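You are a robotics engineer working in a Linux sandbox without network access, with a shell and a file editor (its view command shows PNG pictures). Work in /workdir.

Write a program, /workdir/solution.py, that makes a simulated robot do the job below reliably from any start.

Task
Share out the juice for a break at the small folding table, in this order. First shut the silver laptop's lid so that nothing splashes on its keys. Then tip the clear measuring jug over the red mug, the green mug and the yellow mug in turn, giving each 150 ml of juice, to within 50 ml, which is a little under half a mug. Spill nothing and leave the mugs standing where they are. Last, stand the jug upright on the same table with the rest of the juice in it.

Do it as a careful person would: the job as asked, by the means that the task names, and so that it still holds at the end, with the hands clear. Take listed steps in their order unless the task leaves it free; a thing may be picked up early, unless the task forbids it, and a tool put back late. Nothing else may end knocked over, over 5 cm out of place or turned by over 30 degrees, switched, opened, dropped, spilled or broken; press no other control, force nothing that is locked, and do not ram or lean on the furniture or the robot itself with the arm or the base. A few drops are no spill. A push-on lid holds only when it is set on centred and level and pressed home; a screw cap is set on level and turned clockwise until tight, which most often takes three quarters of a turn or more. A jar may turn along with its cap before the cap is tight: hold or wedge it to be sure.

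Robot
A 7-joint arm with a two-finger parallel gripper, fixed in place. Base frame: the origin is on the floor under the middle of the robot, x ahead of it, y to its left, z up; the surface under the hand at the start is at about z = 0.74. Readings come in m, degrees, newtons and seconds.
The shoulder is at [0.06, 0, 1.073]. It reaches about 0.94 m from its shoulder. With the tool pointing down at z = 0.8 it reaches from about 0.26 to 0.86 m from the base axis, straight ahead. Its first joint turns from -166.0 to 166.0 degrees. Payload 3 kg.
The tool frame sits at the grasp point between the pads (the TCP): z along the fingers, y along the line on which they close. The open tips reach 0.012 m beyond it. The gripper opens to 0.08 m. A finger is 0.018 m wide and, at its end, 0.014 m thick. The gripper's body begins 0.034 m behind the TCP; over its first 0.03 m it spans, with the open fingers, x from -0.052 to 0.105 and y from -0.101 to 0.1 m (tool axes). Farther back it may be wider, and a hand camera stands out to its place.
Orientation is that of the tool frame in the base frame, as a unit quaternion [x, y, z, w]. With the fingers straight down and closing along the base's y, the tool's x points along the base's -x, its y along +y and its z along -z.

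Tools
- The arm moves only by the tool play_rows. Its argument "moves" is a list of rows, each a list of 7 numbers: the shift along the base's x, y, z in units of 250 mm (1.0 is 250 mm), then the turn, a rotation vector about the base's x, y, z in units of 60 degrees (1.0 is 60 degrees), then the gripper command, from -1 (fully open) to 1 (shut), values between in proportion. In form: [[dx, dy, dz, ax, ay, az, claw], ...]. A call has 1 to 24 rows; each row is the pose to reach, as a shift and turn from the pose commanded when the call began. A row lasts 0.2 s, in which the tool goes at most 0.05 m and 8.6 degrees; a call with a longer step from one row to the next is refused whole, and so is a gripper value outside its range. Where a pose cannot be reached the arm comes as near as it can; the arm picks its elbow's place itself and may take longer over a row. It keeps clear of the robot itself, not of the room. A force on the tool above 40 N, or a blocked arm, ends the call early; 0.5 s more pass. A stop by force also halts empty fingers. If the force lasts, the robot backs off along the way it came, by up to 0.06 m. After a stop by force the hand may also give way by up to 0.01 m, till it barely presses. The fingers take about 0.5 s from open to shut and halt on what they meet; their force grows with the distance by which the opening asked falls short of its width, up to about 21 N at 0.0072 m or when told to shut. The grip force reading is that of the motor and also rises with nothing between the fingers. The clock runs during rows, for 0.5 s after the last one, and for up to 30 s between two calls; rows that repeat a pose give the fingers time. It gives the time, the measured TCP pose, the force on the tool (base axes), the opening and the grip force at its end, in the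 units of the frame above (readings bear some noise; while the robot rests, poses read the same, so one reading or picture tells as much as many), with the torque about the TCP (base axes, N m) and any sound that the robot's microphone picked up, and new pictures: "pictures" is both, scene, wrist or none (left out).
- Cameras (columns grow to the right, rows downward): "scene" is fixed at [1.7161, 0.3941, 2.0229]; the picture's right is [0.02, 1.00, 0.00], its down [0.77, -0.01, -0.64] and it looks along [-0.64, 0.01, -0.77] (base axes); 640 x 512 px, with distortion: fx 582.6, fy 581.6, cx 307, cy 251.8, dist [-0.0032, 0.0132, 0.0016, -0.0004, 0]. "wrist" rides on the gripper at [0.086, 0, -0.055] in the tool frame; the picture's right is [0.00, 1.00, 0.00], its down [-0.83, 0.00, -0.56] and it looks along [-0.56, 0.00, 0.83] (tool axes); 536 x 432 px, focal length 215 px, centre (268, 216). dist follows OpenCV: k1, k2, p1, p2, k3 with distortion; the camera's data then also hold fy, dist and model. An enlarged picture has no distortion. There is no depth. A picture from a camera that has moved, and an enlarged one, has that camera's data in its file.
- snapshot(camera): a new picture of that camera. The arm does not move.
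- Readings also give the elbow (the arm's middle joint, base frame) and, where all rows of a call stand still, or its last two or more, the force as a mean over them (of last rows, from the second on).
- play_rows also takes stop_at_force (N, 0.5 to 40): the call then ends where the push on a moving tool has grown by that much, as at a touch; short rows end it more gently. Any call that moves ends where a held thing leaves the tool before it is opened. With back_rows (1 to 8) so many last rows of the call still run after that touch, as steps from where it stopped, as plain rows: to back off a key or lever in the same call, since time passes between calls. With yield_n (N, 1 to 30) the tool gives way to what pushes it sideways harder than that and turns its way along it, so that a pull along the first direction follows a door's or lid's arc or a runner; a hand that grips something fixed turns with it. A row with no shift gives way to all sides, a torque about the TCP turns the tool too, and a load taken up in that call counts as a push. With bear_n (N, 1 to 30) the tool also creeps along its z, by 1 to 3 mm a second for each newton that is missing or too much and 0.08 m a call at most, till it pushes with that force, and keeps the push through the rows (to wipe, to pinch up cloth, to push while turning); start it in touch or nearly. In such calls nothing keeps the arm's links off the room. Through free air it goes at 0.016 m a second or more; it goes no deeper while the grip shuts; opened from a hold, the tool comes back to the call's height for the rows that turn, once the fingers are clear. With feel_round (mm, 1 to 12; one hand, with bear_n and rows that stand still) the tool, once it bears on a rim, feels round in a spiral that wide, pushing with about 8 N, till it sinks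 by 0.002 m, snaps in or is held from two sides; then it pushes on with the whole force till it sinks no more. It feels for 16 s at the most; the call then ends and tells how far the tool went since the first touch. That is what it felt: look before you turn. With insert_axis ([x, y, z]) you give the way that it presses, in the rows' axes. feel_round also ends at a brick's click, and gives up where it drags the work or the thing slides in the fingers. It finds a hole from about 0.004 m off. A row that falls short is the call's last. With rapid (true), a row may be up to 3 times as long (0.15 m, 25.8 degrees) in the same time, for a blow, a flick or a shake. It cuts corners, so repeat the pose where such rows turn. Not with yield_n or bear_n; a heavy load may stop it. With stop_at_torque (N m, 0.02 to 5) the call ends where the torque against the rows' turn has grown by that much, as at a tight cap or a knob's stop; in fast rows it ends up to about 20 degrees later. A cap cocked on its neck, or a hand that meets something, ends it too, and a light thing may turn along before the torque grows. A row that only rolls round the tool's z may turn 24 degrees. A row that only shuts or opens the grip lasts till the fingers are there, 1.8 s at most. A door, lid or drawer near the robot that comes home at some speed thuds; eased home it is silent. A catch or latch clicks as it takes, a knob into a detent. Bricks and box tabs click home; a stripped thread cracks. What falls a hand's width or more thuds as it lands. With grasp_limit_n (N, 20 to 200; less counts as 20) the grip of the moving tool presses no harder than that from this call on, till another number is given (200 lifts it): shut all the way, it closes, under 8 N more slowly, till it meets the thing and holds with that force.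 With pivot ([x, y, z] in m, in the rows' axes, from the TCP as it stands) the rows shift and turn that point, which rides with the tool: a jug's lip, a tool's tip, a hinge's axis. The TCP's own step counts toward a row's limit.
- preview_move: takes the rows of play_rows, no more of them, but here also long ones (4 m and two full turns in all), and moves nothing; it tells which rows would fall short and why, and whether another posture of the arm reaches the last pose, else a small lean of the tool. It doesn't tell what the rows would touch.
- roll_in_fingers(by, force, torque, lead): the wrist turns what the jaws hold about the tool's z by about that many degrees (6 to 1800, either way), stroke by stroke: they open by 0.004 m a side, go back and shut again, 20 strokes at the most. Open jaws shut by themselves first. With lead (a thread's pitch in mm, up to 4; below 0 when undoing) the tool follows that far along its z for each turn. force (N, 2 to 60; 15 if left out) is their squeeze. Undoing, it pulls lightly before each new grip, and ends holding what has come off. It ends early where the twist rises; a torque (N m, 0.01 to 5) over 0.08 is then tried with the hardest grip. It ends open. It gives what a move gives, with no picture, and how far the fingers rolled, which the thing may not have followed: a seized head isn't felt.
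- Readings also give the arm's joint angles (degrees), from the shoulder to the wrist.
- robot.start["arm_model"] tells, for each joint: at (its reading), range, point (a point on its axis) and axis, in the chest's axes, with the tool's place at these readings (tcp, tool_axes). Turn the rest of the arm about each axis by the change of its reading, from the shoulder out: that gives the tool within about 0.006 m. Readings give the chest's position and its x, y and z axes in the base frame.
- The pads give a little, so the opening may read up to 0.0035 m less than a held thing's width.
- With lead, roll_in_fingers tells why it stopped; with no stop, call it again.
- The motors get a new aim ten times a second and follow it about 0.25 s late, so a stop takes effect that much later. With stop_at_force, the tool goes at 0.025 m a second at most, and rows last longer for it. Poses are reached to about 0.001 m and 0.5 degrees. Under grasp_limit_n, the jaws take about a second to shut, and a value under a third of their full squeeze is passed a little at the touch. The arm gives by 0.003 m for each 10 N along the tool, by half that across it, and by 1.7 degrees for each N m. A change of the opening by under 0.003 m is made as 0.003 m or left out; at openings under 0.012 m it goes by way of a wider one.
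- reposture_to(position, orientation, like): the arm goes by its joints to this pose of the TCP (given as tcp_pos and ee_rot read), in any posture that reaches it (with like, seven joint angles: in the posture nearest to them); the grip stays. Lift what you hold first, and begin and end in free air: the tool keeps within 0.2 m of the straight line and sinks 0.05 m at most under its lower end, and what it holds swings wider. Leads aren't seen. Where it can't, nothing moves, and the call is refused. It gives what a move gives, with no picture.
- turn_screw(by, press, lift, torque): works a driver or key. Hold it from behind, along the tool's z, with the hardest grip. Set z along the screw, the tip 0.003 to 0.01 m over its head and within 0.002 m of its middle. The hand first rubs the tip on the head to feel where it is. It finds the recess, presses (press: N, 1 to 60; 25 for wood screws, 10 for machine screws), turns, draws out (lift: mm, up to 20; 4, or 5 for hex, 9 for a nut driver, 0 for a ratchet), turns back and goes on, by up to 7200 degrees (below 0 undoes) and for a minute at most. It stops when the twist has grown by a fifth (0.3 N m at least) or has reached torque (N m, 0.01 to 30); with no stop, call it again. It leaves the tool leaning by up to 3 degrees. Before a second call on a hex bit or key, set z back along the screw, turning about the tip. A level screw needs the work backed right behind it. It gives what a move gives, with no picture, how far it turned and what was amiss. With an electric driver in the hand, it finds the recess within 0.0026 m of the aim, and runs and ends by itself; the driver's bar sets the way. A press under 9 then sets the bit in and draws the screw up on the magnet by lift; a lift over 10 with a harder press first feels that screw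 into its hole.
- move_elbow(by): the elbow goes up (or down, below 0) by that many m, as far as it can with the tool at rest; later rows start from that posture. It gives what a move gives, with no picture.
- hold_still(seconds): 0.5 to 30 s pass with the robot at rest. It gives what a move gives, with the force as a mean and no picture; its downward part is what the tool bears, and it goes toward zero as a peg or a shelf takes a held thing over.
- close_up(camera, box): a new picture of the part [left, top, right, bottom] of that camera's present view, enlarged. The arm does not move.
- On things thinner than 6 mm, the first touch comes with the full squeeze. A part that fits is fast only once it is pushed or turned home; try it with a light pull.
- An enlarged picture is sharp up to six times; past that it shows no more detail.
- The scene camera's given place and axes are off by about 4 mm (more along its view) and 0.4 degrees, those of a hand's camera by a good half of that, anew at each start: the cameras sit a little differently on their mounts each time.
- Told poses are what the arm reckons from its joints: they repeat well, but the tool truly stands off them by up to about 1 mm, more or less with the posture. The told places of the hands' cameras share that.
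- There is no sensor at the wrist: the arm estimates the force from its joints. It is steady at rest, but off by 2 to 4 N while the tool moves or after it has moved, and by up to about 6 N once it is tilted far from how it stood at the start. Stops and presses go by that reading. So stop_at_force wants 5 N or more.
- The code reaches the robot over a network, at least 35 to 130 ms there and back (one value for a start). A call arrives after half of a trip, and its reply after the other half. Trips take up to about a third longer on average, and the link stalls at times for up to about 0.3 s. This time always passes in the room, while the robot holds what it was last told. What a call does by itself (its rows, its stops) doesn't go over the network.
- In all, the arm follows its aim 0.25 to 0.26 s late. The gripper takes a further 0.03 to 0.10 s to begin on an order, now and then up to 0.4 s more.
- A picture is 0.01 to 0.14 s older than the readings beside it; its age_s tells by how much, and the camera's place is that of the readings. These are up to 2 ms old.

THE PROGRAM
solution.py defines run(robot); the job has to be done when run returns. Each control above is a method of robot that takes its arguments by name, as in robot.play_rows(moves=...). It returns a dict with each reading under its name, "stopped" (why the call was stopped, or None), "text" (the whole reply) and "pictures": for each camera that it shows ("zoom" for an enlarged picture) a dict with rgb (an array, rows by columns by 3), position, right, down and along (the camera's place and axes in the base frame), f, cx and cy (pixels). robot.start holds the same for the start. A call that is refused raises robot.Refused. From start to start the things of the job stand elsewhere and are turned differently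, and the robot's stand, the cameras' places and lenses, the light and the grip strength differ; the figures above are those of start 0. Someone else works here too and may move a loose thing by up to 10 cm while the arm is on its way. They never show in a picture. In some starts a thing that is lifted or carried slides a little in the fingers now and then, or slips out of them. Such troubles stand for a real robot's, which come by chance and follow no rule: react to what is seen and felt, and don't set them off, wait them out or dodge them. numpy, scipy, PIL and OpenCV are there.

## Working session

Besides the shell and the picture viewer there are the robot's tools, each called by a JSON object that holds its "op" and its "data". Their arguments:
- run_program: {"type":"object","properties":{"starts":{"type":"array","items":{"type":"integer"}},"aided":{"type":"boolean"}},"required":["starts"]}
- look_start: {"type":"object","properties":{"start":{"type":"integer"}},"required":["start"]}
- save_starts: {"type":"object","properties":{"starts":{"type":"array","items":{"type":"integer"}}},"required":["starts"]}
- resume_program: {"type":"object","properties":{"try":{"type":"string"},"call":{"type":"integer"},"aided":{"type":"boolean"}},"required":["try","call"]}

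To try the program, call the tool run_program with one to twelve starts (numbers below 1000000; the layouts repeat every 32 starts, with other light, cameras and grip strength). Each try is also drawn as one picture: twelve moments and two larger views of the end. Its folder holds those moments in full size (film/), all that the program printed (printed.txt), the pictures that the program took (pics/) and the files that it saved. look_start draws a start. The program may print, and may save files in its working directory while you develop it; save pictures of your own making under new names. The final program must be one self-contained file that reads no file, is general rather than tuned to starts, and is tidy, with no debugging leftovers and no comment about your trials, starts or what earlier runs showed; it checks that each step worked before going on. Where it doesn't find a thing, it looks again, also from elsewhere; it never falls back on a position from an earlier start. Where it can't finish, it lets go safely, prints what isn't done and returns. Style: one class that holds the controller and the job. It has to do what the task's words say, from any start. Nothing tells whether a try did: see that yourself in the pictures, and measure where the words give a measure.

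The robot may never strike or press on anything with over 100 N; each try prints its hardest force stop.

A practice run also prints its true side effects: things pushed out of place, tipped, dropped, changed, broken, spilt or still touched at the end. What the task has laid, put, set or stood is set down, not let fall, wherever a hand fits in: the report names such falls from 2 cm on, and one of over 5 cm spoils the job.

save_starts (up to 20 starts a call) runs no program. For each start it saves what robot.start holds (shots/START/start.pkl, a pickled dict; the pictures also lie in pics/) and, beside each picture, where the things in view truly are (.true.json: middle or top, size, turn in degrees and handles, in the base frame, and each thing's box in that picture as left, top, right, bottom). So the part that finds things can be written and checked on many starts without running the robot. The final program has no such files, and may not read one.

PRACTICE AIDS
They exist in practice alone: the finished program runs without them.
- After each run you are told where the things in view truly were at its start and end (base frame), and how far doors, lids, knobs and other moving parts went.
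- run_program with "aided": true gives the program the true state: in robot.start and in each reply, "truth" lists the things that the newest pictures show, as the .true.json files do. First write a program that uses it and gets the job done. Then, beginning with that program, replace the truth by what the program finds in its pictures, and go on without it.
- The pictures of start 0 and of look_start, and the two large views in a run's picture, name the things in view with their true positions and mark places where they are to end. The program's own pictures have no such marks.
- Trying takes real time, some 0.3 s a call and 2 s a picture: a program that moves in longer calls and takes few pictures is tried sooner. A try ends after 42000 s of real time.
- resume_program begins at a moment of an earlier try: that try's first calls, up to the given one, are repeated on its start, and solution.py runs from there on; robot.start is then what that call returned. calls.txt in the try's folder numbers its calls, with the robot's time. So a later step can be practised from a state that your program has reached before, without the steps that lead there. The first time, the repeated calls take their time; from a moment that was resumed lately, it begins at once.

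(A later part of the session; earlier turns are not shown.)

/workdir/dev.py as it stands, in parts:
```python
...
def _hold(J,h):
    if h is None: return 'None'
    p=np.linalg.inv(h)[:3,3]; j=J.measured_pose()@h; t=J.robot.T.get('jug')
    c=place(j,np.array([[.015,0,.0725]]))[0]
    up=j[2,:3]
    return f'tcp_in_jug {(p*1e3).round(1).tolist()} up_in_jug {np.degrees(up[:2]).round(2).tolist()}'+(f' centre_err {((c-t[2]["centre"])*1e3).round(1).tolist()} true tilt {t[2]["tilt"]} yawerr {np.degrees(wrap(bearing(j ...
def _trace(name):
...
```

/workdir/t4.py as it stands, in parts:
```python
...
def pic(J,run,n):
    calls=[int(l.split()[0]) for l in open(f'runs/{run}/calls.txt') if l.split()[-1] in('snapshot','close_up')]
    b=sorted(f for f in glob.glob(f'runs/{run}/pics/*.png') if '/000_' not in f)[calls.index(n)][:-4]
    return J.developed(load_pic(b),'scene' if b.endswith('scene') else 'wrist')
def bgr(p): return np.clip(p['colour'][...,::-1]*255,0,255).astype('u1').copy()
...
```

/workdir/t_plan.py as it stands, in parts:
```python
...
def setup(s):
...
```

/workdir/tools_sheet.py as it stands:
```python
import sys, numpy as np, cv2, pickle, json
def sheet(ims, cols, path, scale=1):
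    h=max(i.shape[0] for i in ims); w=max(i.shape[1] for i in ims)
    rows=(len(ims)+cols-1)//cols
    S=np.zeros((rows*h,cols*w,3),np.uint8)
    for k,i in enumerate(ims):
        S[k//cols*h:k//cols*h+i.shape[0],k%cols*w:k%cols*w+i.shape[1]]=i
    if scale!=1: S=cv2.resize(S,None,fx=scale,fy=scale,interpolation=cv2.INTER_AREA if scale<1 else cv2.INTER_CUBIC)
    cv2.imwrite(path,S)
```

{"op": "run_program", "data": {"starts": [2,10,26,31], "aided": true}}

```text
start 2: the program ran to its end; ended at 242 s after 152 calls; force stops 0; side effects: none; picture: runs/012_start2/film.png
truly, at the start (base frame, m): laptop lid middle [0.802, 0.455, 0.822], turned to 37.5 degrees (shut 0.0, open 125.0); measuring jug middle [0.287, 0.592, 0.812], turned -4.0 degrees; mug middle [0.49, 0.416, 0.787], turned -2.0 degrees; mug middle [0.466, 0.25, 0.787], turned -26.0 degrees; mug middle [0.265, 0.238, 0.787], turned -85.0 degrees; small folding table top [0.74, 0.39, 0.74], turned -180.0 degrees
truly, at the end (base frame, m): laptop lid middle [0.8, 0.43, 0.757], turned to -0.0 degrees (shut 0.0, open 125.0); measuring jug middle [0.28, 0.551, 0.812], turned -90.0 degrees; mug middle [0.49, 0.416, 0.787], turned -2.0 degrees; mug middle [0.466, 0.25, 0.787], turned -26.0 degrees; mug middle [0.265, 0.238, 0.787], turned -85.0 degrees; small folding table top [0.74, 0.39, 0.74], turned -180.0 degrees
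truly, parts that move: laptop lid turns from 0 (shut) to 125 (open) degrees: 37.5 at the start, 0 to 37.5 on the way, -0 at the end; mesh office chair backrest turns from 0 (shut) to 18 (open) degrees: -0 at the start, -0 to -0 on the way, -0 at the end
The red mug holds about 135 ml.
The green mug holds about 150 ml.
The yellow mug holds about 150 ml.
All steps are done.

start 10: the program ran to its end; ended at 356 s after 228 calls; force stops 0; side effects: none; picture: runs/012_start10/film.png
truly, at the start (base frame, m): laptop lid middle [0.802, 0.405, 0.822], turned to 37.5 degrees (shut 0.0, open 125.0); measuring jug middle [0.345, 0.496, 0.812], turned -71.0 degrees; mug middle [0.553, 0.387, 0.787], turned 151.0 degrees; mug middle [0.623, 0.135, 0.787], turned -106.0 degrees; mug middle [0.244, 0.339, 0.787], turned -2.0 degrees; far studio speaker middle [-0.13, 0.54, 1.025], turned 150.0 degrees
truly, at the end (base frame, m): laptop lid middle [0.8, 0.38, 0.757], turned to -0.0 degrees (shut 0.0, open 125.0); measuring jug middle [0.402, 0.426, 0.812], turned -98.0 degrees; mug middle [0.553, 0.387, 0.787], turned 151.0 degrees; mug middle [0.623, 0.135, 0.787], turned -106.0 degrees; mug middle [0.244, 0.34, 0.787], turned 0.0 degrees; small folding table top [0.74, 0.34, 0.74], turned -180.0 degrees; far studio speaker middle [-0.13, 0.54, 1.025], turned 150.0 degrees
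truly, parts that move: laptop lid turns from 0 (shut) to 125 (open) degrees: 37.5 at the start, -0 to 37.5 on the way, -0 at the end; mesh office chair backrest turns from 0 (shut) to 18 (open) degrees: -0 at the start, -0 to -0 on the way, -0 at the end
Trouble: the jug has slid in the fingers.
Trouble: row 21 steps farther than a row can; nothing moved.
The red mug holds about 165 ml.
The green mug holds about 120 ml.
The yellow mug holds about 230 ml, which is not what was asked.
All steps are done.

start 26: the program ran to its end; ended at 216 s after 123 calls; force stops 0; side effects: none; picture: runs/012_start26/film.png
truly, at the start (base frame, m): laptop lid middle [0.505, -0.801, 0.822], turned to 37.5 degrees (shut 0.0, open 125.0); measuring jug middle [0.601, -0.283, 0.812], turned 99.0 degrees; mug middle [0.65, -0.489, 0.787], turned 53.0 degrees; mug middle [0.244, -0.599, 0.787], turned 148.0 degrees; mug middle [0.383, -0.344, 0.787], turned 162.0 degrees; far studio speaker middle [0.64, 0.13, 1.025], turned 60.0 degrees
truly, at the end (base frame, m): laptop lid middle [0.48, -0.8, 0.757], turned to -0.0 degrees (shut 0.0, open 125.0); measuring jug middle [0.572, -0.312, 0.812], turned 134.0 degrees; mug middle [0.65, -0.489, 0.787], turned 53.0 degrees; mug middle [0.244, -0.599, 0.787], turned 148.0 degrees; mug middle [0.383, -0.344, 0.787], turned 162.0 degrees; small folding table top [0.44, -0.74, 0.74], turned 90.0 degrees
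truly, parts that move: laptop lid turns from 0 (shut) to 125 (open) degrees: 37.5 at the start, -0 to 37.5 on the way, -0 at the end; far studio speaker level knob turns from 0 (shut) to 120 (open) degrees: 60 at the start, 60 to 60 on the way, 60 at the end
The red mug holds about 146 ml.
The green mug holds about 148 ml.
The yellow mug holds about 135 ml.
All steps are done.

start 31: the program ran to its end; ended at 704 s after 667 calls; force stops 0; side effects: jug tipped; spilled 274 ml or g; jug was dropped, not set down; something was spilt; picture: runs/012_start31/film.png
truly, at the start (base frame, m): laptop lid middle [0.802, 0.505, 0.822], turned to 37.5 degrees (shut 0.0, open 125.0); measuring jug middle [0.294, 0.599, 0.812], turned -9.0 degrees; mug middle [0.507, 0.667, 0.787], turned 4.0 degrees; mug middle [0.484, 0.279, 0.787], turned -20.0 degrees; mug middle [0.306, 0.235, 0.787], turned 52.0 degrees; small folding table top [0.74, 0.44, 0.74], turned -180.0 degrees
truly, at the end (base frame, m): laptop lid middle [0.8, 0.48, 0.757], turned to -0.0 degrees (shut 0.0, open 125.0); mug middle [0.507, 0.667, 0.787], turned 4.0 degrees; mug middle [0.486, 0.289, 0.787], turned -10.0 degrees; mug middle [0.297, 0.234, 0.787], turned 41.0 degrees; small folding table top [0.74, 0.44, 0.74], turned -180.0 degrees; slim keyboard box middle [0.78, 0.65, 0.746], turned -179.0 degrees
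truly, parts that move: laptop lid turns from 0 (shut) to 125 (open) degrees: 37.5 at the start, -0 to 37.5 on the way, -0 at the end; mesh office chair backrest turns from 0 (shut) to 18 (open) degrees: -0 at the start, -0 to -0 on the way, -0 at the end
Trouble: the arm stopped in row 10: the held thing left the tool; the commanded pose is now the measured one.
Trouble: the jug was not found.
Trouble: the jug was not found.
Trouble: the jug was not found.
The red mug holds about 150 ml.
The green mug holds about 106 ml.
The yellow mug holds about 0 ml, which is not what was asked.
Not done: fill the green mug; fill the yellow mug; stand the jug on the table
```

```bash
cd /workdir; for s in 2 10 26 31; do echo "== $s"; grep -E "real |!!|STOP|RAISED|heard|seen_hold|take_stock|pour\(|mug_content|moved_mugs.*\{|extra|measure_hold|tilted" runs/012_start$s/log.txt | grep -v "mug_content.*-> 0.0000" | sed -e 's/(arr(4, 4), /(/; s/tcp_in_jug/tcp/; s/centre_err/ce/; s/up_in_jug/up/' | cut -c1-190 | head -70; done
```

```text
== 2
real start Wed Dec 30 14:43:34 2026
   24 heard: thud
[83 137.0] seen_hold(pic) -> (0.0049) tilt seen 3.56 planned 2.96 arm 3.12 lip [1.9, 1.0, -3.1] (2.5s)
[83 137.0] measure_hold() -> 606.8393 tcp [78.6, -0.1, 116.6] up [3.21, 0.52] ce [-1.3, 0.4, 0.8] true tilt 4 yawerr 1.4 w 0.048 (2.5s)
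[88 141.8] seen_hold(pic) -> (0.0054) tilt seen 0.95 planned 0.00 arm 0.63 lip [0.3, 0.2, -4.0] (2.4s)
[88 141.8] measure_hold() -> 605.4535 tcp [78.2, -0.0, 118.3] up [0.72, 0.62] ce [0.1, 1.4, -0.5] true tilt 1 yawerr 0.9 w 0.048 (2.5s)
[88 141.8] take_stock(red) -> None served {'red': 0.0, 'green': 0.0, 'yellow': 0.0} juice 605 bias 5.00 (2.7s)
[92 150.0] seen_hold(pic) -> (0.0021) tilt seen 38.05 planned 38.95 arm 38.15 lip [0.2, 1.9, 2.3] (2.3s)
  tilted 94 157.8 39 [-2.4, 1.8, -9.1] 0.048
[96 162.0] pour(red, 150.0000) -> None (150.0, np.float64(56.486949752440566), np.float64(0.0)) juice 605 bias 5.00 real 14:54:36 (2.9s)
[100 164.4] mug_content(pic, [0.4721, 0.4182, 0.7408]) -> 134.6113 (0.0s)
[101 164.4] seen_hold(pic) -> (0.0022) tilt seen 0.93 planned 0.00 arm 0.30 lip [0.4, 2.6, -0.3] (2.5s)
[101 164.4] measure_hold() -> 486.5688 tcp [78.3, -0.1, 118.5] up [-0.04, -0.19] ce [0.4, 1.2, 0.0] true tilt 1 yawerr 0.6 w 0.048 (2.6s)
[101 164.4] take_stock(red) -> None served {'red': np.float64(134.61132580975237), 'green': 0.0, 'yellow': 0.0} juice 487 bias 5.51 (2.8s)
[106 168.9] seen_hold(pic) -> (0.0033) tilt seen 1.18 planned 0.00 arm 0.45 lip [0.6, 0.6, 2.2] (2.4s)
[106 168.9] measure_hold() -> 455.7777 tcp [78.3, 0.1, 118.3] up [-0.3, -0.6] ce [0.6, 1.5, -0.5] true tilt 1 yawerr 0.7 w 0.048 (2.5s)
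[106 168.9] take_stock(green) -> None served {'red': np.float64(134.61132580975237), 'green': 0.0, 'yellow': 0.0} juice 456 bias 5.51 (2.7s)
[110 178.5] seen_hold(pic) -> (0.0022) tilt seen 45.26 planned 45.47 arm 45.24 lip [0.6, 1.9, 1.2] (3.1s)
  tilted 112 187.2 46 [-1.4, 1.9, -6.3] 0.0478
[114 191.8] pour(green, 150.0000) -> None (150.0, np.float64(63.28406148303756), np.float64(0.0)) juice 456 bias 5.51 real 15:00:56 (3.7s)
[118 193.5] mug_content(pic, [0.4505, 0.2588, 0.7406]) -> 138.4019 (0.0s)
[119 193.5] seen_hold(pic) -> (0.0015) tilt seen 0.20 planned 0.00 arm 0.36 lip [0.5, 1.2, -0.0] (2.4s)
[119 193.5] measure_hold() -> 294.1205 tcp [78.3, 0.4, 118.3] up [0.1, 0.12] ce [0.4, 1.4, 0.3] true tilt 0 yawerr 0.5 w 0.0478 (2.5s)
[119 193.5] take_stock(green) -> None served {'red': np.float64(134.61132580975237), 'green': np.float64(150.0), 'yellow': 0.0} juice 294 bias 5.29 (2.7s)
[124 198.8] seen_hold(pic) -> (0.0031) tilt seen 0.63 planned 0.00 arm 0.14 lip [1.3, -0.2, 0.6] (2.3s)
[124 198.8] measure_hold() -> 288.2350 tcp [77.9, 0.1, 118.5] up [-0.09, 0.14] ce [1.5, 1.4, -0.3] true tilt 0 yawerr 0.7 w 0.0478 (2.4s)
[124 198.8] take_stock(yellow) -> None served {'red': np.float64(134.61132580975237), 'green': np.float64(150.0), 'yellow': 0.0} juice 288 bias 5.29 (2.5s)
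[128 207.7] seen_hold(pic) -> (0.0032) tilt seen 52.17 planned 52.58 arm 52.23 lip [2.0, 1.5, 0.9] (2.4s)
  tilted 130 215.7 53 [0.2, 2.2, -3.0] 0.0478
[132 220.8] pour(yellow, 150.0000) -> None (150.0, np.float64(71.70256065187934), np.float64(0.0)) juice 288 bias 5.29 real 15:06:06 (2.9s)
[136 223.3] mug_content(pic, [0.2651, 0.2563, 0.739]) -> 144.0980 (0.0s)
[137 223.3] seen_hold(pic) -> (0.0023) tilt seen 0.49 planned 0.00 arm 0.15 lip [2.3, -0.0, -0.0] (2.5s)
[137 223.3] measure_hold() -> 132.5955 tcp [77.6, -0.1, 118.8] up [-0.12, -0.12] ce [2.8, 1.1, -0.3] true tilt 1 yawerr -0.2 w 0.0478 (2.5s)
[137 223.3] take_stock(yellow) -> None served {'red': np.float64(134.61132580975237), 'green': np.float64(150.0), 'yellow': np.float64(150.0)} juice 133 bias 5.15 (2.8s)
  STOP 142 stopped in row 11: the force on the tool changed by as much as was asked; the commanded pose now lies on the row's line, as far along as the tool got [-1.4, 1.0, -3.2]
extra red 145
[148 239.4] mug_content(pic, [0.4731, 0.4188, 0.7405]) -> 140.2992 (0.0s)
extra green 148
[151 241.3] mug_content(pic, [0.4506, 0.2589, 0.741]) -> 152.6656 (0.0s)
extra yellow 151
[152 241.3] mug_content(pic, [0.2644, 0.2573, 0.7403]) -> 148.8543 (0.0s)
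real 1394.056340456009 Wed Dec 30 15:06:48 2026
== 10
real start Wed Dec 30 14:43:35 2026
   48 heard: thud
  !! MOVED jug [0.34 0.51 0.74] -> [0.344 0.507 0.74 ] yaw -71->-73.0 at call 72 t=107.0 tcp [0.3681, 0.4351, 0.856]
[74 110.8] seen_hold(pic) -> (0.0069) tilt seen 4.74 planned 3.54 arm 3.45 lip [2.4, -1.0, -5.4] (2.2s)
[74 110.8] measure_hold() -> 608.2788 tcp [78.2, 0.4, 117.7] up [4.73, 0.1] ce [0.3, 0.8, -0.9] true tilt 4 yawerr 1.4 w 0.0479 (2.3s)
[75 110.8] moved_mugs() -> {'red'} (0.0s)
[79 115.2] seen_hold(pic) -> (0.0031) tilt seen 1.11 planned 0.00 arm 0.13 lip [-0.1, -0.6, -0.7] (2.3s)
[79 115.2] measure_hold() -> 613.5007 tcp [78.0, 0.2, 117.7] up [0.1, 0.38] ce [-0.0, 1.0, -1.0] true tilt 1 yawerr 1.0 w 0.0479 (2.4s)
[79 115.2] take_stock(red) -> None served {'red': 0.0, 'green': 0.0, 'yellow': 0.0} juice 614 bias 5.00 (2.5s)
[83 123.3] seen_hold(pic) -> (0.0032) tilt seen 37.91 planned 38.56 arm 38.00 lip [-1.9, 1.4, 2.7] (2.3s)
  tilted 85 131.3 37 [0.1, 1.4, -6.8] 0.0475
[87 135.4] pour(red, 150.0000) -> None (150.0, np.float64(56.15991149575455), np.float64(0.0)) juice 614 bias 5.00 real 14:52:34 (2.9s)
[91 137.4] mug_content(pic, [0.5693, 0.3775, 0.7411]) -> 111.9838 (0.0s)
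[92 137.4] seen_hold(pic) -> (0.0100) tilt seen 1.49 planned 0.00 arm 0.09 lip [3.5, -0.2, -7.7] (2.3s)
[92 137.4] measure_hold() -> 498.5059 tcp [77.7, 0.5, 126.2] up [-0.33, -1.46] ce [0.7, 0.5, -1.8] true tilt 1 yawerr 3.8 w 0.0472 (2.4s)
[92 137.4] take_stock(red) -> None served {'red': np.float64(114.99479097567036), 'green': 0.0, 'yellow': 0.0} juice 499 bias 5.57 (2.6s)
[96 145.1] seen_hold(pic) -> (0.0047) tilt seen 42.86 planned 43.73 arm 43.25 lip [-2.3, 2.2, 3.4] (2.3s)
  tilted 98 153.0 43 [0.8, 2.0, -6.1] 0.0472
[100 157.8] pour(red, 35.0052) -> None (np.float64(35.005209024329645), np.float64(56.73379044385914), np.float64(0.0)) juice 499 bias 5.57 real 14:58:08 (2.9s)
[104 159.5] mug_content(pic, [0.5692, 0.3778, 0.7412]) -> 173.7265 (0.0s)
[105 159.5] seen_hold(pic) -> (0.0036) tilt seen 0.87 planned 0.00 arm 0.23 lip [0.5, -0.2, -1.1] (2.2s)
[105 159.5] measure_hold() -> 448.5770 tcp [77.6, 1.1, 127.3] up [-0.17, 0.24] ce [1.1, 0.4, 0.2] true tilt 1 yawerr 4.6 w 0.0468 (2.2s)
[105 159.5] take_stock(red) -> None served {'red': np.float64(164.92376439849232), 'green': 0.0, 'yellow': 0.0} juice 449 bias 5.33 (2.5s)
[110 164.8] seen_hold(pic) -> (0.0022) tilt seen 0.78 planned 0.00 arm 0.23 lip [0.8, -0.9, 1.0] (2.2s)
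[110 164.8] measure_hold() -> 397.5765 tcp [77.3, 1.1, 126.7] up [0.04, 0.44] ce [2.3, 0.7, 0.9] true tilt 1 yawerr 4.9 w 0.0468 (2.3s)
[110 164.8] take_stock(green) -> None served {'red': np.float64(164.92376439849232), 'green': 0.0, 'yellow': 0.0} juice 398 bias 5.33 (2.5s)
[114 176.4] seen_hold(pic) -> (0.0064) tilt seen 45.59 planned 47.84 arm 47.69 lip [0.7, 0.5, 1.4] (2.3s)
  tilted 116 184.8 41 [2.4, -0.1, -4.8] 0.0439
[118 189.4] pour(green, 150.0000) -> None (150.0, np.float64(65.82767238519507), np.float64(0.0)) juice 398 bias 5.33 real 15:04:00 (2.8s)
[122 191.6] mug_content(pic, [0.6273, 0.153, 0.7425]) -> 130.8263 (0.0s)
[123 191.6] seen_hold(pic) -> (0.0170) tilt seen 6.53 planned 0.00 arm 0.30 lip [-2.9, 0.2, 0.0] (2.5s)
[123 191.6] measure_hold RAISED the jug has slid in the fingers
[123 191.6] take_stock RAISED the jug has slid in the fingers
[123 191.6] serve RAISED the jug has slid in the fingers
  STOP 130 stopped in row 10: the force on the tool changed by as much as was asked; the commanded pose now lies on the row's line, as far along as the tool got [1.6, 0.5, -2.7]
[148 237.3] seen_hold(pic) -> (0.0062) tilt seen 3.88 planned 2.63 arm 3.20 lip [2.1, -0.6, -5.7] (2.3s)
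[148 237.3] measure_hold() -> 317.2424 tcp [78.6, -1.3, 119.1] up [3.84, 0.55] ce [1.9, 1.0, -1.4] true tilt 3 yawerr -0.0 w 0.0479 (2.4s)
[152 243.1] mug_content(pic, [0.6287, 0.1519, 0.7423]) -> 120.4459 (0.0s)
[153 243.1] seen_hold(pic) -> (0.0031) tilt seen 0.71 planned 0.00 arm 0.64 lip [-0.5, -0.8, -0.1] (2.3s)
[153 243.1] measure_hold() -> 304.9685 tcp [78.3, -0.8, 118.8] up [0.51, -0.33] ce [1.7, 1.1, -0.8] true tilt 1 yawerr 0.6 w 0.0479 (2.3s)
[153 243.1] take_stock(green) -> None served {'red': np.float64(164.92376439849232), 'green': np.float64(120.44592893710622), 'yellow': 0.0} juice 146 bias 3.16 (2.5s)
[159 252.2] seen_hold(pic) -> (0.0035) tilt seen 0.97 planned 0.00 arm 0.76 lip [0.1, -1.1, 0.5] (2.4s)
[159 252.2] measure_hold() -> 295.1477 tcp [77.8, -0.8, 118.7] up [0.44, 0.24] ce [1.1, 1.2, -0.6] true tilt 0 yawerr 0.7 w 0.0479 (2.4s)
[159 252.2] take_stock(yellow) -> None served {'red': np.float64(164.92376439849232), 'green': np.float64(120.44592893710622), 'yellow': 0.0} juice 146 bias 3.16 (2.6s)
[163 260.7] seen_hold(pic) -> (0.0068) tilt seen 61.37 planned 59.92 arm 60.48 lip [3.7, -4.8, -3.1] (2.5s)
  STOP 171 stopped in row 10: the force on the tool changed by as much as was asked; the commanded pose now lies on the row's line, as far along as the tool got [0.6, -0.3, -4.0]
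  !! MOVED jug [0.384 0.462 0.74 ] -> [0.385 0.458 0.739] yaw -77->-78.0 at call 190 t=299.9 tcp [0.4017, 0.3829, 0.8553]
[192 303.7] seen_hold(pic) -> (0.0060) tilt seen 3.80 planned 2.56 arm 2.86 lip [0.2, -2.1, -4.9] (2.2s)
[192 303.7] measure_hold() -> 284.7963 tcp [78.1, -1.2, 116.7] up [3.77, 0.45] ce [1.4, 1.2, -1.2] true tilt 2 yawerr 0.4 w 0.0479 (2.2s)
[196 309.4] mug_content(pic, [0.2268, 0.3397, 0.7417]) -> 25.2554 (0.0s)
[197 309.4] seen_hold(pic) -> (0.0023) tilt seen 0.44 planned 0.00 arm 0.64 lip [-0.0, -1.4, -0.5] (2.0s)
[197 309.4] measure_hold() -> 264.5015 tcp [77.7, -0.8, 117.0] up [0.23, -0.24] ce [1.2, 0.9, -0.9] true tilt 1 yawerr 0.8 w 0.0479 (2.0s)
[197 309.4] take_stock(yellow) -> None served {'red': np.float64(164.92376439849232), 'green': np.float64(120.44592893710622), 'yellow': np.float64(25.25537025071566)} juice 265 bias 13.69 (
[201 317.3] seen_hold(pic) -> (0.0089) tilt seen 54.76 planned 53.68 arm 53.71 lip [3.6, -4.6, -3.9] (2.1s)
  tilted 203 325.0 54 [-0.3, 1.7, -2.4] 0.0472
[205 330.6] pour(yellow, 124.7446) -> None (np.float64(124.74462974928434), np.float64(80.00002741096512), np.float64(0.0)) juice 265 bias 13.69 real 15:16:13 (2.6s)
[209 332.4] mug_content(pic, [0.2272, 0.3401, 0.7417]) -> 230.0586 (0.0s)
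[210 332.4] seen_hold(pic) -> (0.0057) tilt seen 3.01 planned 0.00 arm 0.53 lip [-1.7, -0.1, -3.7] (2.1s)
[210 332.4] measure_hold() -> -0.2578 tcp [77.4, -1.5, 114.1] up [2.56, -1.57] ce [2.5, 1.0, 8.6] true tilt 2 yawerr 7.7 w 0.0468 (2.1s)
[210 332.4] take_stock(yellow) -> None served {'red': np.float64(164.92376439849232), 'green': np.float64(120.44592893710622), 'yellow': np.float64(230.0586296575622)} juice -0 bias 5.81 (2.
  STOP 215 stopped in row 8: the force on the tool changed by as much as was asked; the commanded pose now lies on the row's line, as far along as the tool got [0.2, -1.2, -0.1]
  STOP 216 stopped in row 4: the force on the tool changed by as much as was asked; the commanded pose now lies on the row's line, as far along as the tool got [-0.3, -0.9, -1.8]
extra red 219
[222 350.4] mug_content(pic, [0.5694, 0.3782, 0.7417]) -> 171.8050 (0.0s)
extra green 222
[225 352.6] mug_content(pic, [0.6298, 0.1517, 0.7406]) -> 127.9912 (0.0s)
extra yellow 225
[228 356.1] mug_content(pic, [0.2278, 0.3415, 0.7394]) -> 231.0402 (0.0s)
real 2004.455483675003 Wed Dec 30 15:17:00 2026
== 26
real start Wed Dec 30 14:43:34 2026
[50 85.9] seen_hold(pic) -> (0.0037) tilt seen 3.53 planned 3.19 arm 3.19 lip [0.2, 2.4, -2.4] (2.3s)
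[50 85.9] measure_hold() -> 611.0069 tcp [79.5, 0.4, 116.5] up [3.32, -0.14] ce [0.3, -2.1, 1.3] true tilt 3 yawerr 0.1 w 0.0478 (2.4s)
[55 92.7] seen_hold(pic) -> (0.0023) tilt seen 0.79 planned 0.00 arm 0.28 lip [1.0, 0.1, -2.0] (2.5s)
[55 92.7] measure_hold() -> 602.8039 tcp [79.3, 0.3, 116.6] up [0.29, -0.38] ce [-1.1, -1.4, 1.3] true tilt 0 yawerr 0.2 w 0.0478 (2.5s)
[55 92.7] take_stock(red) -> None served {'red': 0.0, 'green': 0.0, 'yellow': 0.0} juice 603 bias 5.00 (2.7s)
[60 109.2] seen_hold(pic) -> (0.0044) tilt seen 38.99 planned 39.07 arm 38.65 lip [-4.0, -0.4, 0.6] (2.4s)
  tilted 62 117.2 39 [-1.4, -2.3, -7.4] 0.0478
[64 121.5] pour(red, 150.0000) -> None (150.0, np.float64(56.59463098844435), np.float64(0.0)) juice 603 bias 5.00 real 14:52:36 (3.0s)
[69 131.3] mug_content(pic, [0.6396, -0.5048, 0.7408]) -> 145.9995 (0.0s)
[70 131.3] seen_hold(pic) -> (0.0029) tilt seen 0.66 planned 0.00 arm 0.08 lip [0.5, 0.9, -2.6] (2.5s)
[70 131.3] measure_hold() -> 458.2319 tcp [79.1, 0.8, 117.1] up [0.12, 0.23] ce [-0.4, -1.2, 1.5] true tilt 0 yawerr -0.2 w 0.0478 (2.5s)
[70 131.3] take_stock(red) -> None served {'red': np.float64(145.9994924296146), 'green': 0.0, 'yellow': 0.0} juice 458 bias 5.09 (2.7s)
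[75 138.3] seen_hold(pic) -> (0.0027) tilt seen 0.69 planned 0.00 arm 0.07 lip [0.3, 2.8, 0.1] (2.3s)
[75 138.3] measure_hold() -> 465.3035 tcp [78.4, 0.6, 117.0] up [-0.17, -0.23] ce [0.8, -0.0, 0.8] true tilt 0 yawerr 0.4 w 0.0478 (2.4s)
[75 138.3] take_stock(green) -> None served {'red': np.float64(145.9994924296146), 'green': 0.0, 'yellow': 0.0} juice 465 bias 5.09 (2.6s)
[79 146.8] seen_hold(pic) -> (0.0037) tilt seen 44.77 planned 45.09 arm 44.71 lip [4.1, -0.9, -0.0] (2.2s)
  tilted 81 154.5 45 [-0.1, -0.4, -5.6] 0.0478
[83 159.0] pour(green, 150.0000) -> None (150.0, np.float64(62.44655645789126), np.float64(0.0)) juice 465 bias 5.09 real 14:57:47 (2.7s)
[87 161.3] mug_content(pic, [0.2593, -0.6086, 0.7402]) -> 126.1028 (0.0s)
[88 161.3] seen_hold(pic) -> (0.0018) tilt seen 0.92 planned 0.00 arm 0.24 lip [-0.0, 1.6, 0.6] (2.4s)
[88 161.3] measure_hold() -> 317.7278 tcp [78.0, 0.6, 117.1] up [-0.37, 0.34] ce [0.6, 0.1, 0.7] true tilt 0 yawerr -0.2 w 0.0478 (2.4s)
[88 161.3] take_stock(green) -> None served {'red': np.float64(145.9994924296146), 'green': np.float64(147.5757150727332), 'yellow': 0.0} juice 318 bias 5.13 (2.6s)
[93 168.3] seen_hold(pic) -> (0.0026) tilt seen 0.46 planned 0.00 arm 0.24 lip [-0.5, 0.3, -1.7] (2.1s)
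[93 168.3] measure_hold() -> 321.7651 tcp [77.9, 0.4, 117.3] up [0.06, -0.03] ce [0.2, -0.2, 1.0] true tilt 0 yawerr -0.0 w 0.0478 (2.1s)
[93 168.3] take_stock(yellow) -> None served {'red': np.float64(145.9994924296146), 'green': np.float64(147.5757150727332), 'yellow': 0.0} juice 322 bias 5.13 (2.3s)
[97 176.7] seen_hold(pic) -> (0.0012) tilt seen 50.82 planned 51.07 arm 50.80 lip [-0.6, -0.9, 0.4] (2.3s)
  tilted 99 184.5 51 [0.0, -1.4, -3.5] 0.0478
[101 189.2] pour(yellow, 150.0000) -> None (150.0, np.float64(69.57092567017169), np.float64(0.0)) juice 322 bias 5.13 real 15:02:48 (2.8s)
[105 190.8] mug_content(pic, [0.401, -0.3489, 0.7393]) -> 123.2728 (0.0s)
[106 190.8] seen_hold(pic) -> (0.0028) tilt seen 0.47 planned 0.00 arm 0.14 lip [1.2, 1.0, -1.2] (2.4s)
[106 190.8] measure_hold() -> 186.9503 tcp [77.8, 0.8, 117.5] up [0.09, -0.25] ce [1.7, -0.6, 0.6] true tilt 0 yawerr 1.0 w 0.0478 (2.4s)
[106 190.8] take_stock(yellow) -> None served {'red': np.float64(145.9994924296146), 'green': np.float64(147.5757150727332), 'yellow': np.float64(134.81480965933727)} juice 187 bias 5.47 (2.
  STOP 111 stopped in row 11: the force on the tool changed by as much as was asked; the commanded pose now lies on the row's line, as far along as the tool got [-1.1, -0.8, -3.9]
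extra red 114
[117 209.6] mug_content(pic, [0.6399, -0.5048, 0.7418]) -> 147.9024 (0.0s)
extra green 117
[120 212.9] mug_content(pic, [0.2596, -0.6113, 0.7402]) -> 122.3302 (0.0s)
extra yellow 120
[123 215.5] mug_content(pic, [0.4019, -0.3522, 0.7396]) -> 126.1028 (0.0s)
real 1206.7233891487122 Wed Dec 30 15:03:41 2026
== 31
real start Wed Dec 30 14:43:34 2026
   24 heard: thud
[47 84.5] seen_hold(pic) -> (0.0038) tilt seen 3.51 planned 3.19 arm 3.19 lip [1.7, -0.6, -3.0] (2.3s)
[47 84.5] measure_hold() -> 622.6640 tcp [79.3, 0.4, 116.4] up [3.27, 0.46] ce [-2.2, -0.4, 1.1] true tilt 3 yawerr 0.6 w 0.048 (2.4s)
[52 88.6] seen_hold(pic) -> (0.0020) tilt seen 0.51 planned 0.00 arm 0.31 lip [0.5, 1.6, -3.0] (2.6s)
[52 88.6] measure_hold() -> 615.0373 tcp [79.1, 0.4, 116.9] up [0.37, -0.07] ce [-2.6, 0.9, 1.0] true tilt 0 yawerr 0.9 w 0.048 (2.6s)
[52 88.6] take_stock(red) -> None served {'red': 0.0, 'green': 0.0, 'yellow': 0.0} juice 615 bias 5.00 (2.8s)
[56 97.0] seen_hold(pic) -> (0.0014) tilt seen 38.17 planned 38.49 arm 38.26 lip [1.0, 1.1, 0.3] (2.3s)
  tilted 58 104.8 39 [0.5, 0.4, -6.8] 0.048
[60 109.3] pour(red, 150.0000) -> None (150.0, np.float64(56.322656581584994), np.float64(-0.12217304763960307)) juice 615 bias 5.00 real 14:51:08 (2.8s)
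[64 111.5] mug_content(pic, [0.4867, 0.6674, 0.7414]) -> 138.4019 (0.0s)
[65 111.5] seen_hold(pic) -> (0.0025) tilt seen 0.32 planned 0.00 arm 0.05 lip [0.4, -0.0, -2.8] (2.1s)
[65 111.5] measure_hold() -> 429.6155 tcp [78.7, 0.6, 117.5] up [0.14, 0.08] ce [-1.4, 0.5, 5.1] true tilt 1 yawerr 4.8 w 0.0476 (2.1s)
[65 111.5] take_stock(red) -> None served {'red': np.float64(150.0), 'green': 0.0, 'yellow': 0.0} juice 430 bias 4.42 (2.3s)
[70 117.8] seen_hold(pic) -> (0.0100) tilt seen 1.93 planned 0.00 arm 0.11 lip [0.3, -0.7, -7.7] (2.0s)
[70 117.8] measure_hold() -> 502.6069 tcp [78.1, 0.7, 124.0] up [0.5, 1.86] ce [2.0, 0.6, -1.5] true tilt 1 yawerr 3.6 w 0.0476 (2.1s)
[70 117.8] take_stock(green) -> None served {'red': np.float64(150.0), 'green': 0.0, 'yellow': 0.0} juice 430 bias 4.42 (2.2s)
[74 125.6] seen_hold(pic) -> (0.0009) tilt seen 46.62 planned 46.54 arm 46.33 lip [-1.2, 0.2, -0.1] (2.2s)
  tilted 76 133.4 45 [0.9, 2.5, -7.1] 0.0468
[78 138.1] pour(green, 150.0000) -> None (150.0, np.float64(63.40289307067449), np.float64(0.0)) juice 430 bias 4.42 real 14:57:53 (2.8s)
[82 140.1] mug_content(pic, [0.4677, 0.2858, 0.7403]) -> 106.3579 (0.0s)
[83 140.1] seen_hold(pic) -> (0.0054) tilt seen 1.78 planned 0.00 arm 0.08 lip [1.1, -1.3, 1.4] (2.6s)
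[83 140.1] measure_hold() -> 362.3965 tcp [77.8, 3.0, 127.0] up [-1.75, -0.29] ce [1.0, -0.0, -1.7] true tilt 4 yawerr 5.6 w 0.0468 (2.6s)
[83 140.1] take_stock(green) -> None served {'red': np.float64(150.0), 'green': np.float64(106.35790253873637), 'yellow': 0.0} juice 362 bias 5.89 (2.8s)
[87 148.8] seen_hold(pic) -> (0.0023) tilt seen 48.91 planned 49.32 arm 49.16 lip [0.4, -0.9, -0.6] (2.3s)
  tilted 89 156.7 49 [1.3, 0.5, -5.4] 0.0468
  !! MOVED green [0.466 0.285 0.74 ] -> [0.467 0.292 0.74 ] yaw -20->-10.0 at call 91 t=160.4 tcp [0.4699, 0.1762, 0.9647]
  !! MOVED yellow [0.294 0.22  0.74 ] -> [0.283 0.222 0.74 ] yaw 52->41.0 at call 91 t=160.4 tcp [0.4699, 0.1762, 0.9647]
  STOP 91 stopped in row 10: the held thing left the tool; the commanded pose is now the measured one [2.1, -0.6, -0.3]
[91 160.4] pour RAISED the arm stopped in row 10: the held thing left the tool; the commanded pose is now the measured one
[91 160.4] serve RAISED the arm stopped in row 10: the held thing left the tool; the commanded pose is now the measured one
  !! MOVED jug [0.365 0.147 0.694] -> [-0.132 -0.508  0.011] yaw -20->107.0 at call 92 t=161.4 tcp [0.4713, 0.2667, 1.0199]
   92 heard: thud, thud, thud
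  !! MOVED jug [-0.132 -0.508  0.011] -> [-0.325 -0.587 -0.049] yaw 107->129.0 at call 93 t=162.6 tcp [0.4711, 0.2665, 1.0199]
   93 heard: thud
  tilted 170 230.1 86 [-1.1, -0.2, -1.0] 0.0796
[318 380.2] pick_up_jug RAISED the jug was not found
[318 380.2] serve RAISED the jug was not found
[550 592.9] pick_up_jug RAISED the jug was not found
[550 592.9] serve RAISED the jug was not found
[660 689.3] pick_up_jug RAISED the jug was not found
[660 689.3] serve RAISED the jug was not found
extra red 664
[665 702.9] mug_content(pic, [0.4891, 0.6668, 0.7412]) -> 140.2992 (0.0s)
extra green 665
extra yellow 666
real 6412.34358048439 Wed Dec 30 16:30:27 2026
```

```bash
cd /workdir && for s in 2 10; do echo "== $s"; awk '/seen_hold/{exit} {print}' runs/012_start$s/log.txt | grep -vE "mug_content|fit_mug|fit_held" | sed -e 's/((3, 0.0080.*1))) ->/->/' | cut -c1-170; done; cat > t11.py <<'E'
from t4 import *
ims=[]
for s,calls in((10,(79,92,123)),(31,(52,65,83))):
  J=setup(s)
  for n in calls: ims.append(bgr(pic(J,f'012_start{s}',n)))
sheet(ims,3,'v/a.png',1.15)
E
python t11.py
```

```text
== 2
real start Wed Dec 30 14:43:34 2026
mount [-0.0029 -0.0009 -0.0051] gains {'scene': array([0.90031153, 0.97800338, 1.15369261]), 'wrist': array([0.89756098, 0.97354497, 1.16455696])}
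[4 4.9] refine_laptops(arr(200, 4), (pic, pic), ((2, 0.0060, 30), (1, 0.0020, 1))) -> ([0.8016, 0.5471, 4.649, 0.6301], 0.7151) ERR [-6.4, 9.1] yaw 0.5 angle 36.1/37.5 (3
[7 16.8] measure_mug(red, [0.4759, 0.4239, 0.74]) -> True ERR red [1.5, 1.4, 0.0] handlegap 0 n2 (0.1s)
[10 18.8] measure_mug(green, [0.4519, 0.2639, 0.74]) -> True ERR green [1.7, 0.4, 0.0] handlegap 0 n3 (0.1s)
[13 21.1] measure_mug(yellow, [0.2679, 0.2559, 0.74]) -> True ERR yellow [0.9, 0.3, 0.0] handlegap 0 n3 (0.1s)
[13 21.1] survey() -> None table 0.7409 ERR jug [7.9, 2.9, 0.9] handle 4.0 (9.4s)
[19 27.8] refine_laptops(arr(80, 4), (pic, pic), -> ([0.8054, 0.5394, 4.6366, 0.6623], 0.7534) ERR [-2.6, 1.4] yaw -0.2 angle 37.9/37.5 (3.8s)
   24 heard: thud
[32 49.3] refine_laptops(arr(80, 4), (pic, pic), -> ([0.8095, 0.5399, 4.6418, 0.0006], 0.8043) ERR [1.5, 1.9] yaw -0.0 angle 0.0/-0.0 (4.2s)
[32 49.3] shut_laptop() -> None (8.3s)
[35 58.9] fit_juice((pic), [0.2799, 0.5959, 0.7409]) -> ([0.2733, 0.5942, 0.7409], 604.8972) (0.0s)
[38 60.8] fit_juice((pic), [0.2733, 0.5942, 0.7409]) -> ([0.2725, 0.5961, 0.7409], 590.9460) (0.0s)
[38 60.8] fit_juice((pic, pic), [0.2725, 0.5961, 0.7409]) -> ([0.2733, 0.595, 0.7409], 605.0349) (0.1s)
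[38 60.8] fit_jug_handle((pic, pic), [0.2733, 0.595, 0.7409]) -> ([0.2734, 0.5935, 0.7409], 6.2204, 0.1983) (3.4s)
[38 60.8] measure_jug([0.2799, 0.5959, 0.7409]) -> True ERR jug [1.3, 0.5, 0.9] handle 0.4 juice 605.034928144871 (3.7s)
[41 70.9] fit_juice((pic), [0.2734, 0.5935, 0.7409]) -> ([0.2665, 0.6008, 0.7409], 553.9619) (0.0s)
[41 70.9] jug_is_there() -> False juice 605 (0.0s)
[44 73.7] fit_juice((pic), [0.2734, 0.5935, 0.7409]) -> ([0.273, 0.5946, 0.7409], 609.0722) (0.0s)
[47 75.7] fit_juice((pic), [0.273, 0.5946, 0.7409]) -> ([0.2727, 0.5959, 0.7409], 593.6207) (0.0s)
[47 75.7] fit_juice((pic, pic), [0.2727, 0.5959, 0.7409]) -> ([0.2732, 0.595, 0.7409], 605.3976) (0.1s)
[47 75.7] fit_jug_handle((pic, pic), [0.2732, 0.595, 0.7409]) -> ([0.273, 0.5936, 0.7409], 6.2173, 0.1807) (3.2s)
[47 75.7] measure_jug([0.2734, 0.5935, 0.7409]) -> True ERR jug [0.9, 0.5, 0.9] handle 0.2 juice 605.3975871862746 (3.4s)
[50 85.0] fit_juice((pic), [0.273, 0.5936, 0.7409]) -> ([0.2682, 0.5993, 0.7409], 572.4982) (0.0s)
[50 85.0] jug_is_there() -> False juice 605 (0.1s)
[53 87.6] fit_juice((pic), [0.273, 0.5936, 0.7409]) -> ([0.2728, 0.5949, 0.7409], 606.3356) (0.0s)
[56 89.6] fit_juice((pic), [0.2728, 0.5949, 0.7409]) -> ([0.2726, 0.5964, 0.7409], 590.6800) (0.0s)
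[56 89.6] fit_juice((pic, pic), [0.2726, 0.5964, 0.7409]) -> ([0.2732, 0.5953, 0.7409], 600.3797) (0.1s)
[56 89.6] fit_jug_handle((pic, pic), [0.2732, 0.5953, 0.7409]) -> ([0.2729, 0.5936, 0.7409], 6.2173, 0.1882) (3.6s)
[56 89.6] measure_jug([0.273, 0.5936, 0.7409]) -> True ERR jug [0.9, 0.6, 0.9] handle 0.2 juice 600.379685737611 (3.9s)
[59 99.9] fit_juice((pic), [0.2729, 0.5936, 0.7409]) -> ([0.2666, 0.6001, 0.7409], 556.0207) (0.0s)
[59 99.9] jug_is_there() -> False juice 600 (0.1s)
[62 102.5] fit_juice((pic), [0.2729, 0.5936, 0.7409]) -> ([0.2729, 0.5945, 0.7409], 609.3968) (0.0s)
[65 104.5] fit_juice((pic), [0.2729, 0.5945, 0.7409]) -> ([0.2727, 0.596, 0.7409], 592.1364) (0.0s)
[65 104.5] fit_juice((pic, pic), [0.2727, 0.596, 0.7409]) -> ([0.2732, 0.595, 0.7409], 603.4541) (0.1s)
[65 104.5] fit_jug_handle((pic, pic), [0.2732, 0.595, 0.7409]) -> ([0.2729, 0.5936, 0.7409], 6.2173, 0.1834) (3.0s)
[65 104.5] measure_jug([0.2729, 0.5936, 0.7409]) -> True ERR jug [0.9, 0.6, 0.9] handle 0.2 juice 603.4540833008994 (3.2s)
[68 113.7] fit_juice((pic), [0.2729, 0.5936, 0.7409]) -> ([0.268, 0.5998, 0.7409], 563.5132) (0.0s)
[68 113.7] jug_is_there() -> False juice 603 (0.0s)
[71 116.3] fit_juice((pic), [0.2729, 0.5936, 0.7409]) -> ([0.273, 0.5946, 0.7409], 603.1278) (0.0s)
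[74 118.3] fit_juice((pic), [0.273, 0.5946, 0.7409]) -> ([0.2722, 0.5959, 0.7409], 592.8605) (0.0s)
[74 118.3] fit_juice((pic, pic), [0.2722, 0.5959, 0.7409]) -> ([0.2729, 0.595, 0.7409], 605.8068) (0.1s)
[74 118.3] fit_jug_handle((pic, pic), [0.2729, 0.595, 0.7409]) -> ([0.2724, 0.5936, 0.7409], 6.2205, 0.1812) (3.1s)
[74 118.3] measure_jug([0.2729, 0.5936, 0.7409]) -> True ERR jug [0.3, 0.5, 0.9] handle 0.4 juice 605.8068074880624 (3.3s)
[77 127.4] fit_juice((pic), [0.2724, 0.5936, 0.7409]) -> ([0.2685, 0.5981, 0.7409], 583.1336) (0.0s)
[77 127.4] jug_is_there() -> True juice 606 (0.0s)
[79 128.6] fit_juice((pic), [0.2724, 0.5936, 0.7409]) -> ([0.2715, 0.5945, 0.7409], 617.0918) (0.0s)
[79 128.6] jug_is_there() -> True juice 606 (0.1s)
[81 133.2] grip(1.0000) -> None w 0.0485 F [-2.8, -0.5, 2.3] (0.0s)
== 10
real start Wed Dec 30 14:43:35 2026
mount [-0.0025 -0.0003  0.0006] gains {'scene': array([0.91555556, 0.96261682, 1.15083799]), 'wrist': array([0.94474153, 0.97605893, 1.09053498])}
[4 6.7] refine_laptops(arr(200, 4), (pic, pic), ((2, 0.0060, 30), (1, 0.0020, 1))) -> ([0.8081, 0.483, 4.638, 0.6664], 0.8074) ERR [0.1, -5.0] yaw -0.1 angle 38.2/37.5 (3
[8 19.4] measure_mug(red, [0.8759, 0.5441, 0.74]) -> False ERR red [306.3, 166.3, 0.0] handle - (0.2s)
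[24 32.1] measure_mug(red, [0.6859, 0.5381, 0.74]) -> False ERR red [306.3, 166.3, 0.0] handle - (0.5s)
[28 33.8] measure_mug(red, [0.8779, 0.5381, 0.74]) -> False ERR red [306.3, 166.3, 0.0] handle - (0.2s)
[31 38.1] measure_mug(red, [0.5739, 0.3861, 0.74]) -> True ERR red [0.5, -0.2, 0.0] handlegap 0 n3 (0.1s)
[34 40.8] measure_mug(green, [0.6199, 0.1441, 0.74]) -> True ERR green [0.4, -1.8, 0.0] handlegap 0 n2 (0.1s)
[37 45.2] measure_mug(yellow, [0.2039, 0.3281, 0.74]) -> True ERR yellow [2.9, 0.4, 0.0] handlegap 0 n3 (0.2s)
[37 45.2] survey() -> None table 0.7409 ERR jug [-4.2, -2.1, 0.9] handle 71.0 (10.7s)
[43 51.5] refine_laptops(arr(80, 4), (pic, pic), -> ([0.8094, 0.4873, 4.6388, 0.6381], 0.7493) ERR [1.4, -0.7] yaw -0.1 angle 36.6/37.5 (4.1s)
   48 heard: thud
[56 75.4] refine_laptops(arr(80, 4), (pic, pic), -> ([0.8105, 0.4864, 4.6434, 0.0002], 0.7915) ERR [3.5, -0.6] yaw -0.2 angle 0.0/-0.0 (4.1s)
[56 75.4] shut_laptop() -> None (8.5s)
[59 84.0] fit_juice((pic), [0.3359, 0.5081, 0.7409]) -> ([0.3462, 0.5099, 0.7409], 541.2953) (0.0s)
[62 87.2] fit_juice((pic), [0.3462, 0.5099, 0.7409]) -> ([0.342, 0.512, 0.7409], 588.0775) (0.0s)
[62 87.2] fit_juice((pic, pic), [0.342, 0.512, 0.7409]) -> None (0.1s)
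[65 89.2] fit_juice((pic), [0.342, 0.512, 0.7409]) -> ([0.3439, 0.5124, 0.7409], 567.4755) (0.0s)
[65 89.2] fit_juice((pic, pic, pic), [0.3439, 0.5124, 0.7409]) -> ([0.3423, 0.511, 0.7409], 596.8292) (0.1s)
[65 89.2] fit_jug_handle((pic, pic, pic), [0.3423, 0.511, 0.7409]) -> ([0.3416, 0.5102, 0.7409], 5.0444, 0.2067) (4.8s)
[65 89.2] measure_jug([0.3359, 0.5081, 0.7409]) -> True ERR jug [1.5, 0.0, 0.9] handle 0.0 juice 596.8292214582806 (5.3s)
[68 101.2] fit_juice((pic), [0.3416, 0.5102, 0.7409]) -> ([0.3403, 0.5124, 0.7409], 599.4916) (0.0s)
[68 101.2] jug_is_there() -> True juice 597 (0.1s)
[70 102.4] fit_juice((pic), [0.3416, 0.5102, 0.7409]) -> ([0.3411, 0.5134, 0.7409], 595.7302) (0.0s)
[70 102.4] jug_is_there() -> True juice 597 (0.1s)
  !! MOVED jug [0.34 0.51 0.74] -> [0.344 0.507 0.74 ] yaw -71->-73.0 at call 72 t=107.0 tcp [0.3681, 0.4351, 0.856]
[72 107.0] grip(1.0000) -> None w 0.0482 F [0.6, -3.3, 2.5] (0.0s)
```

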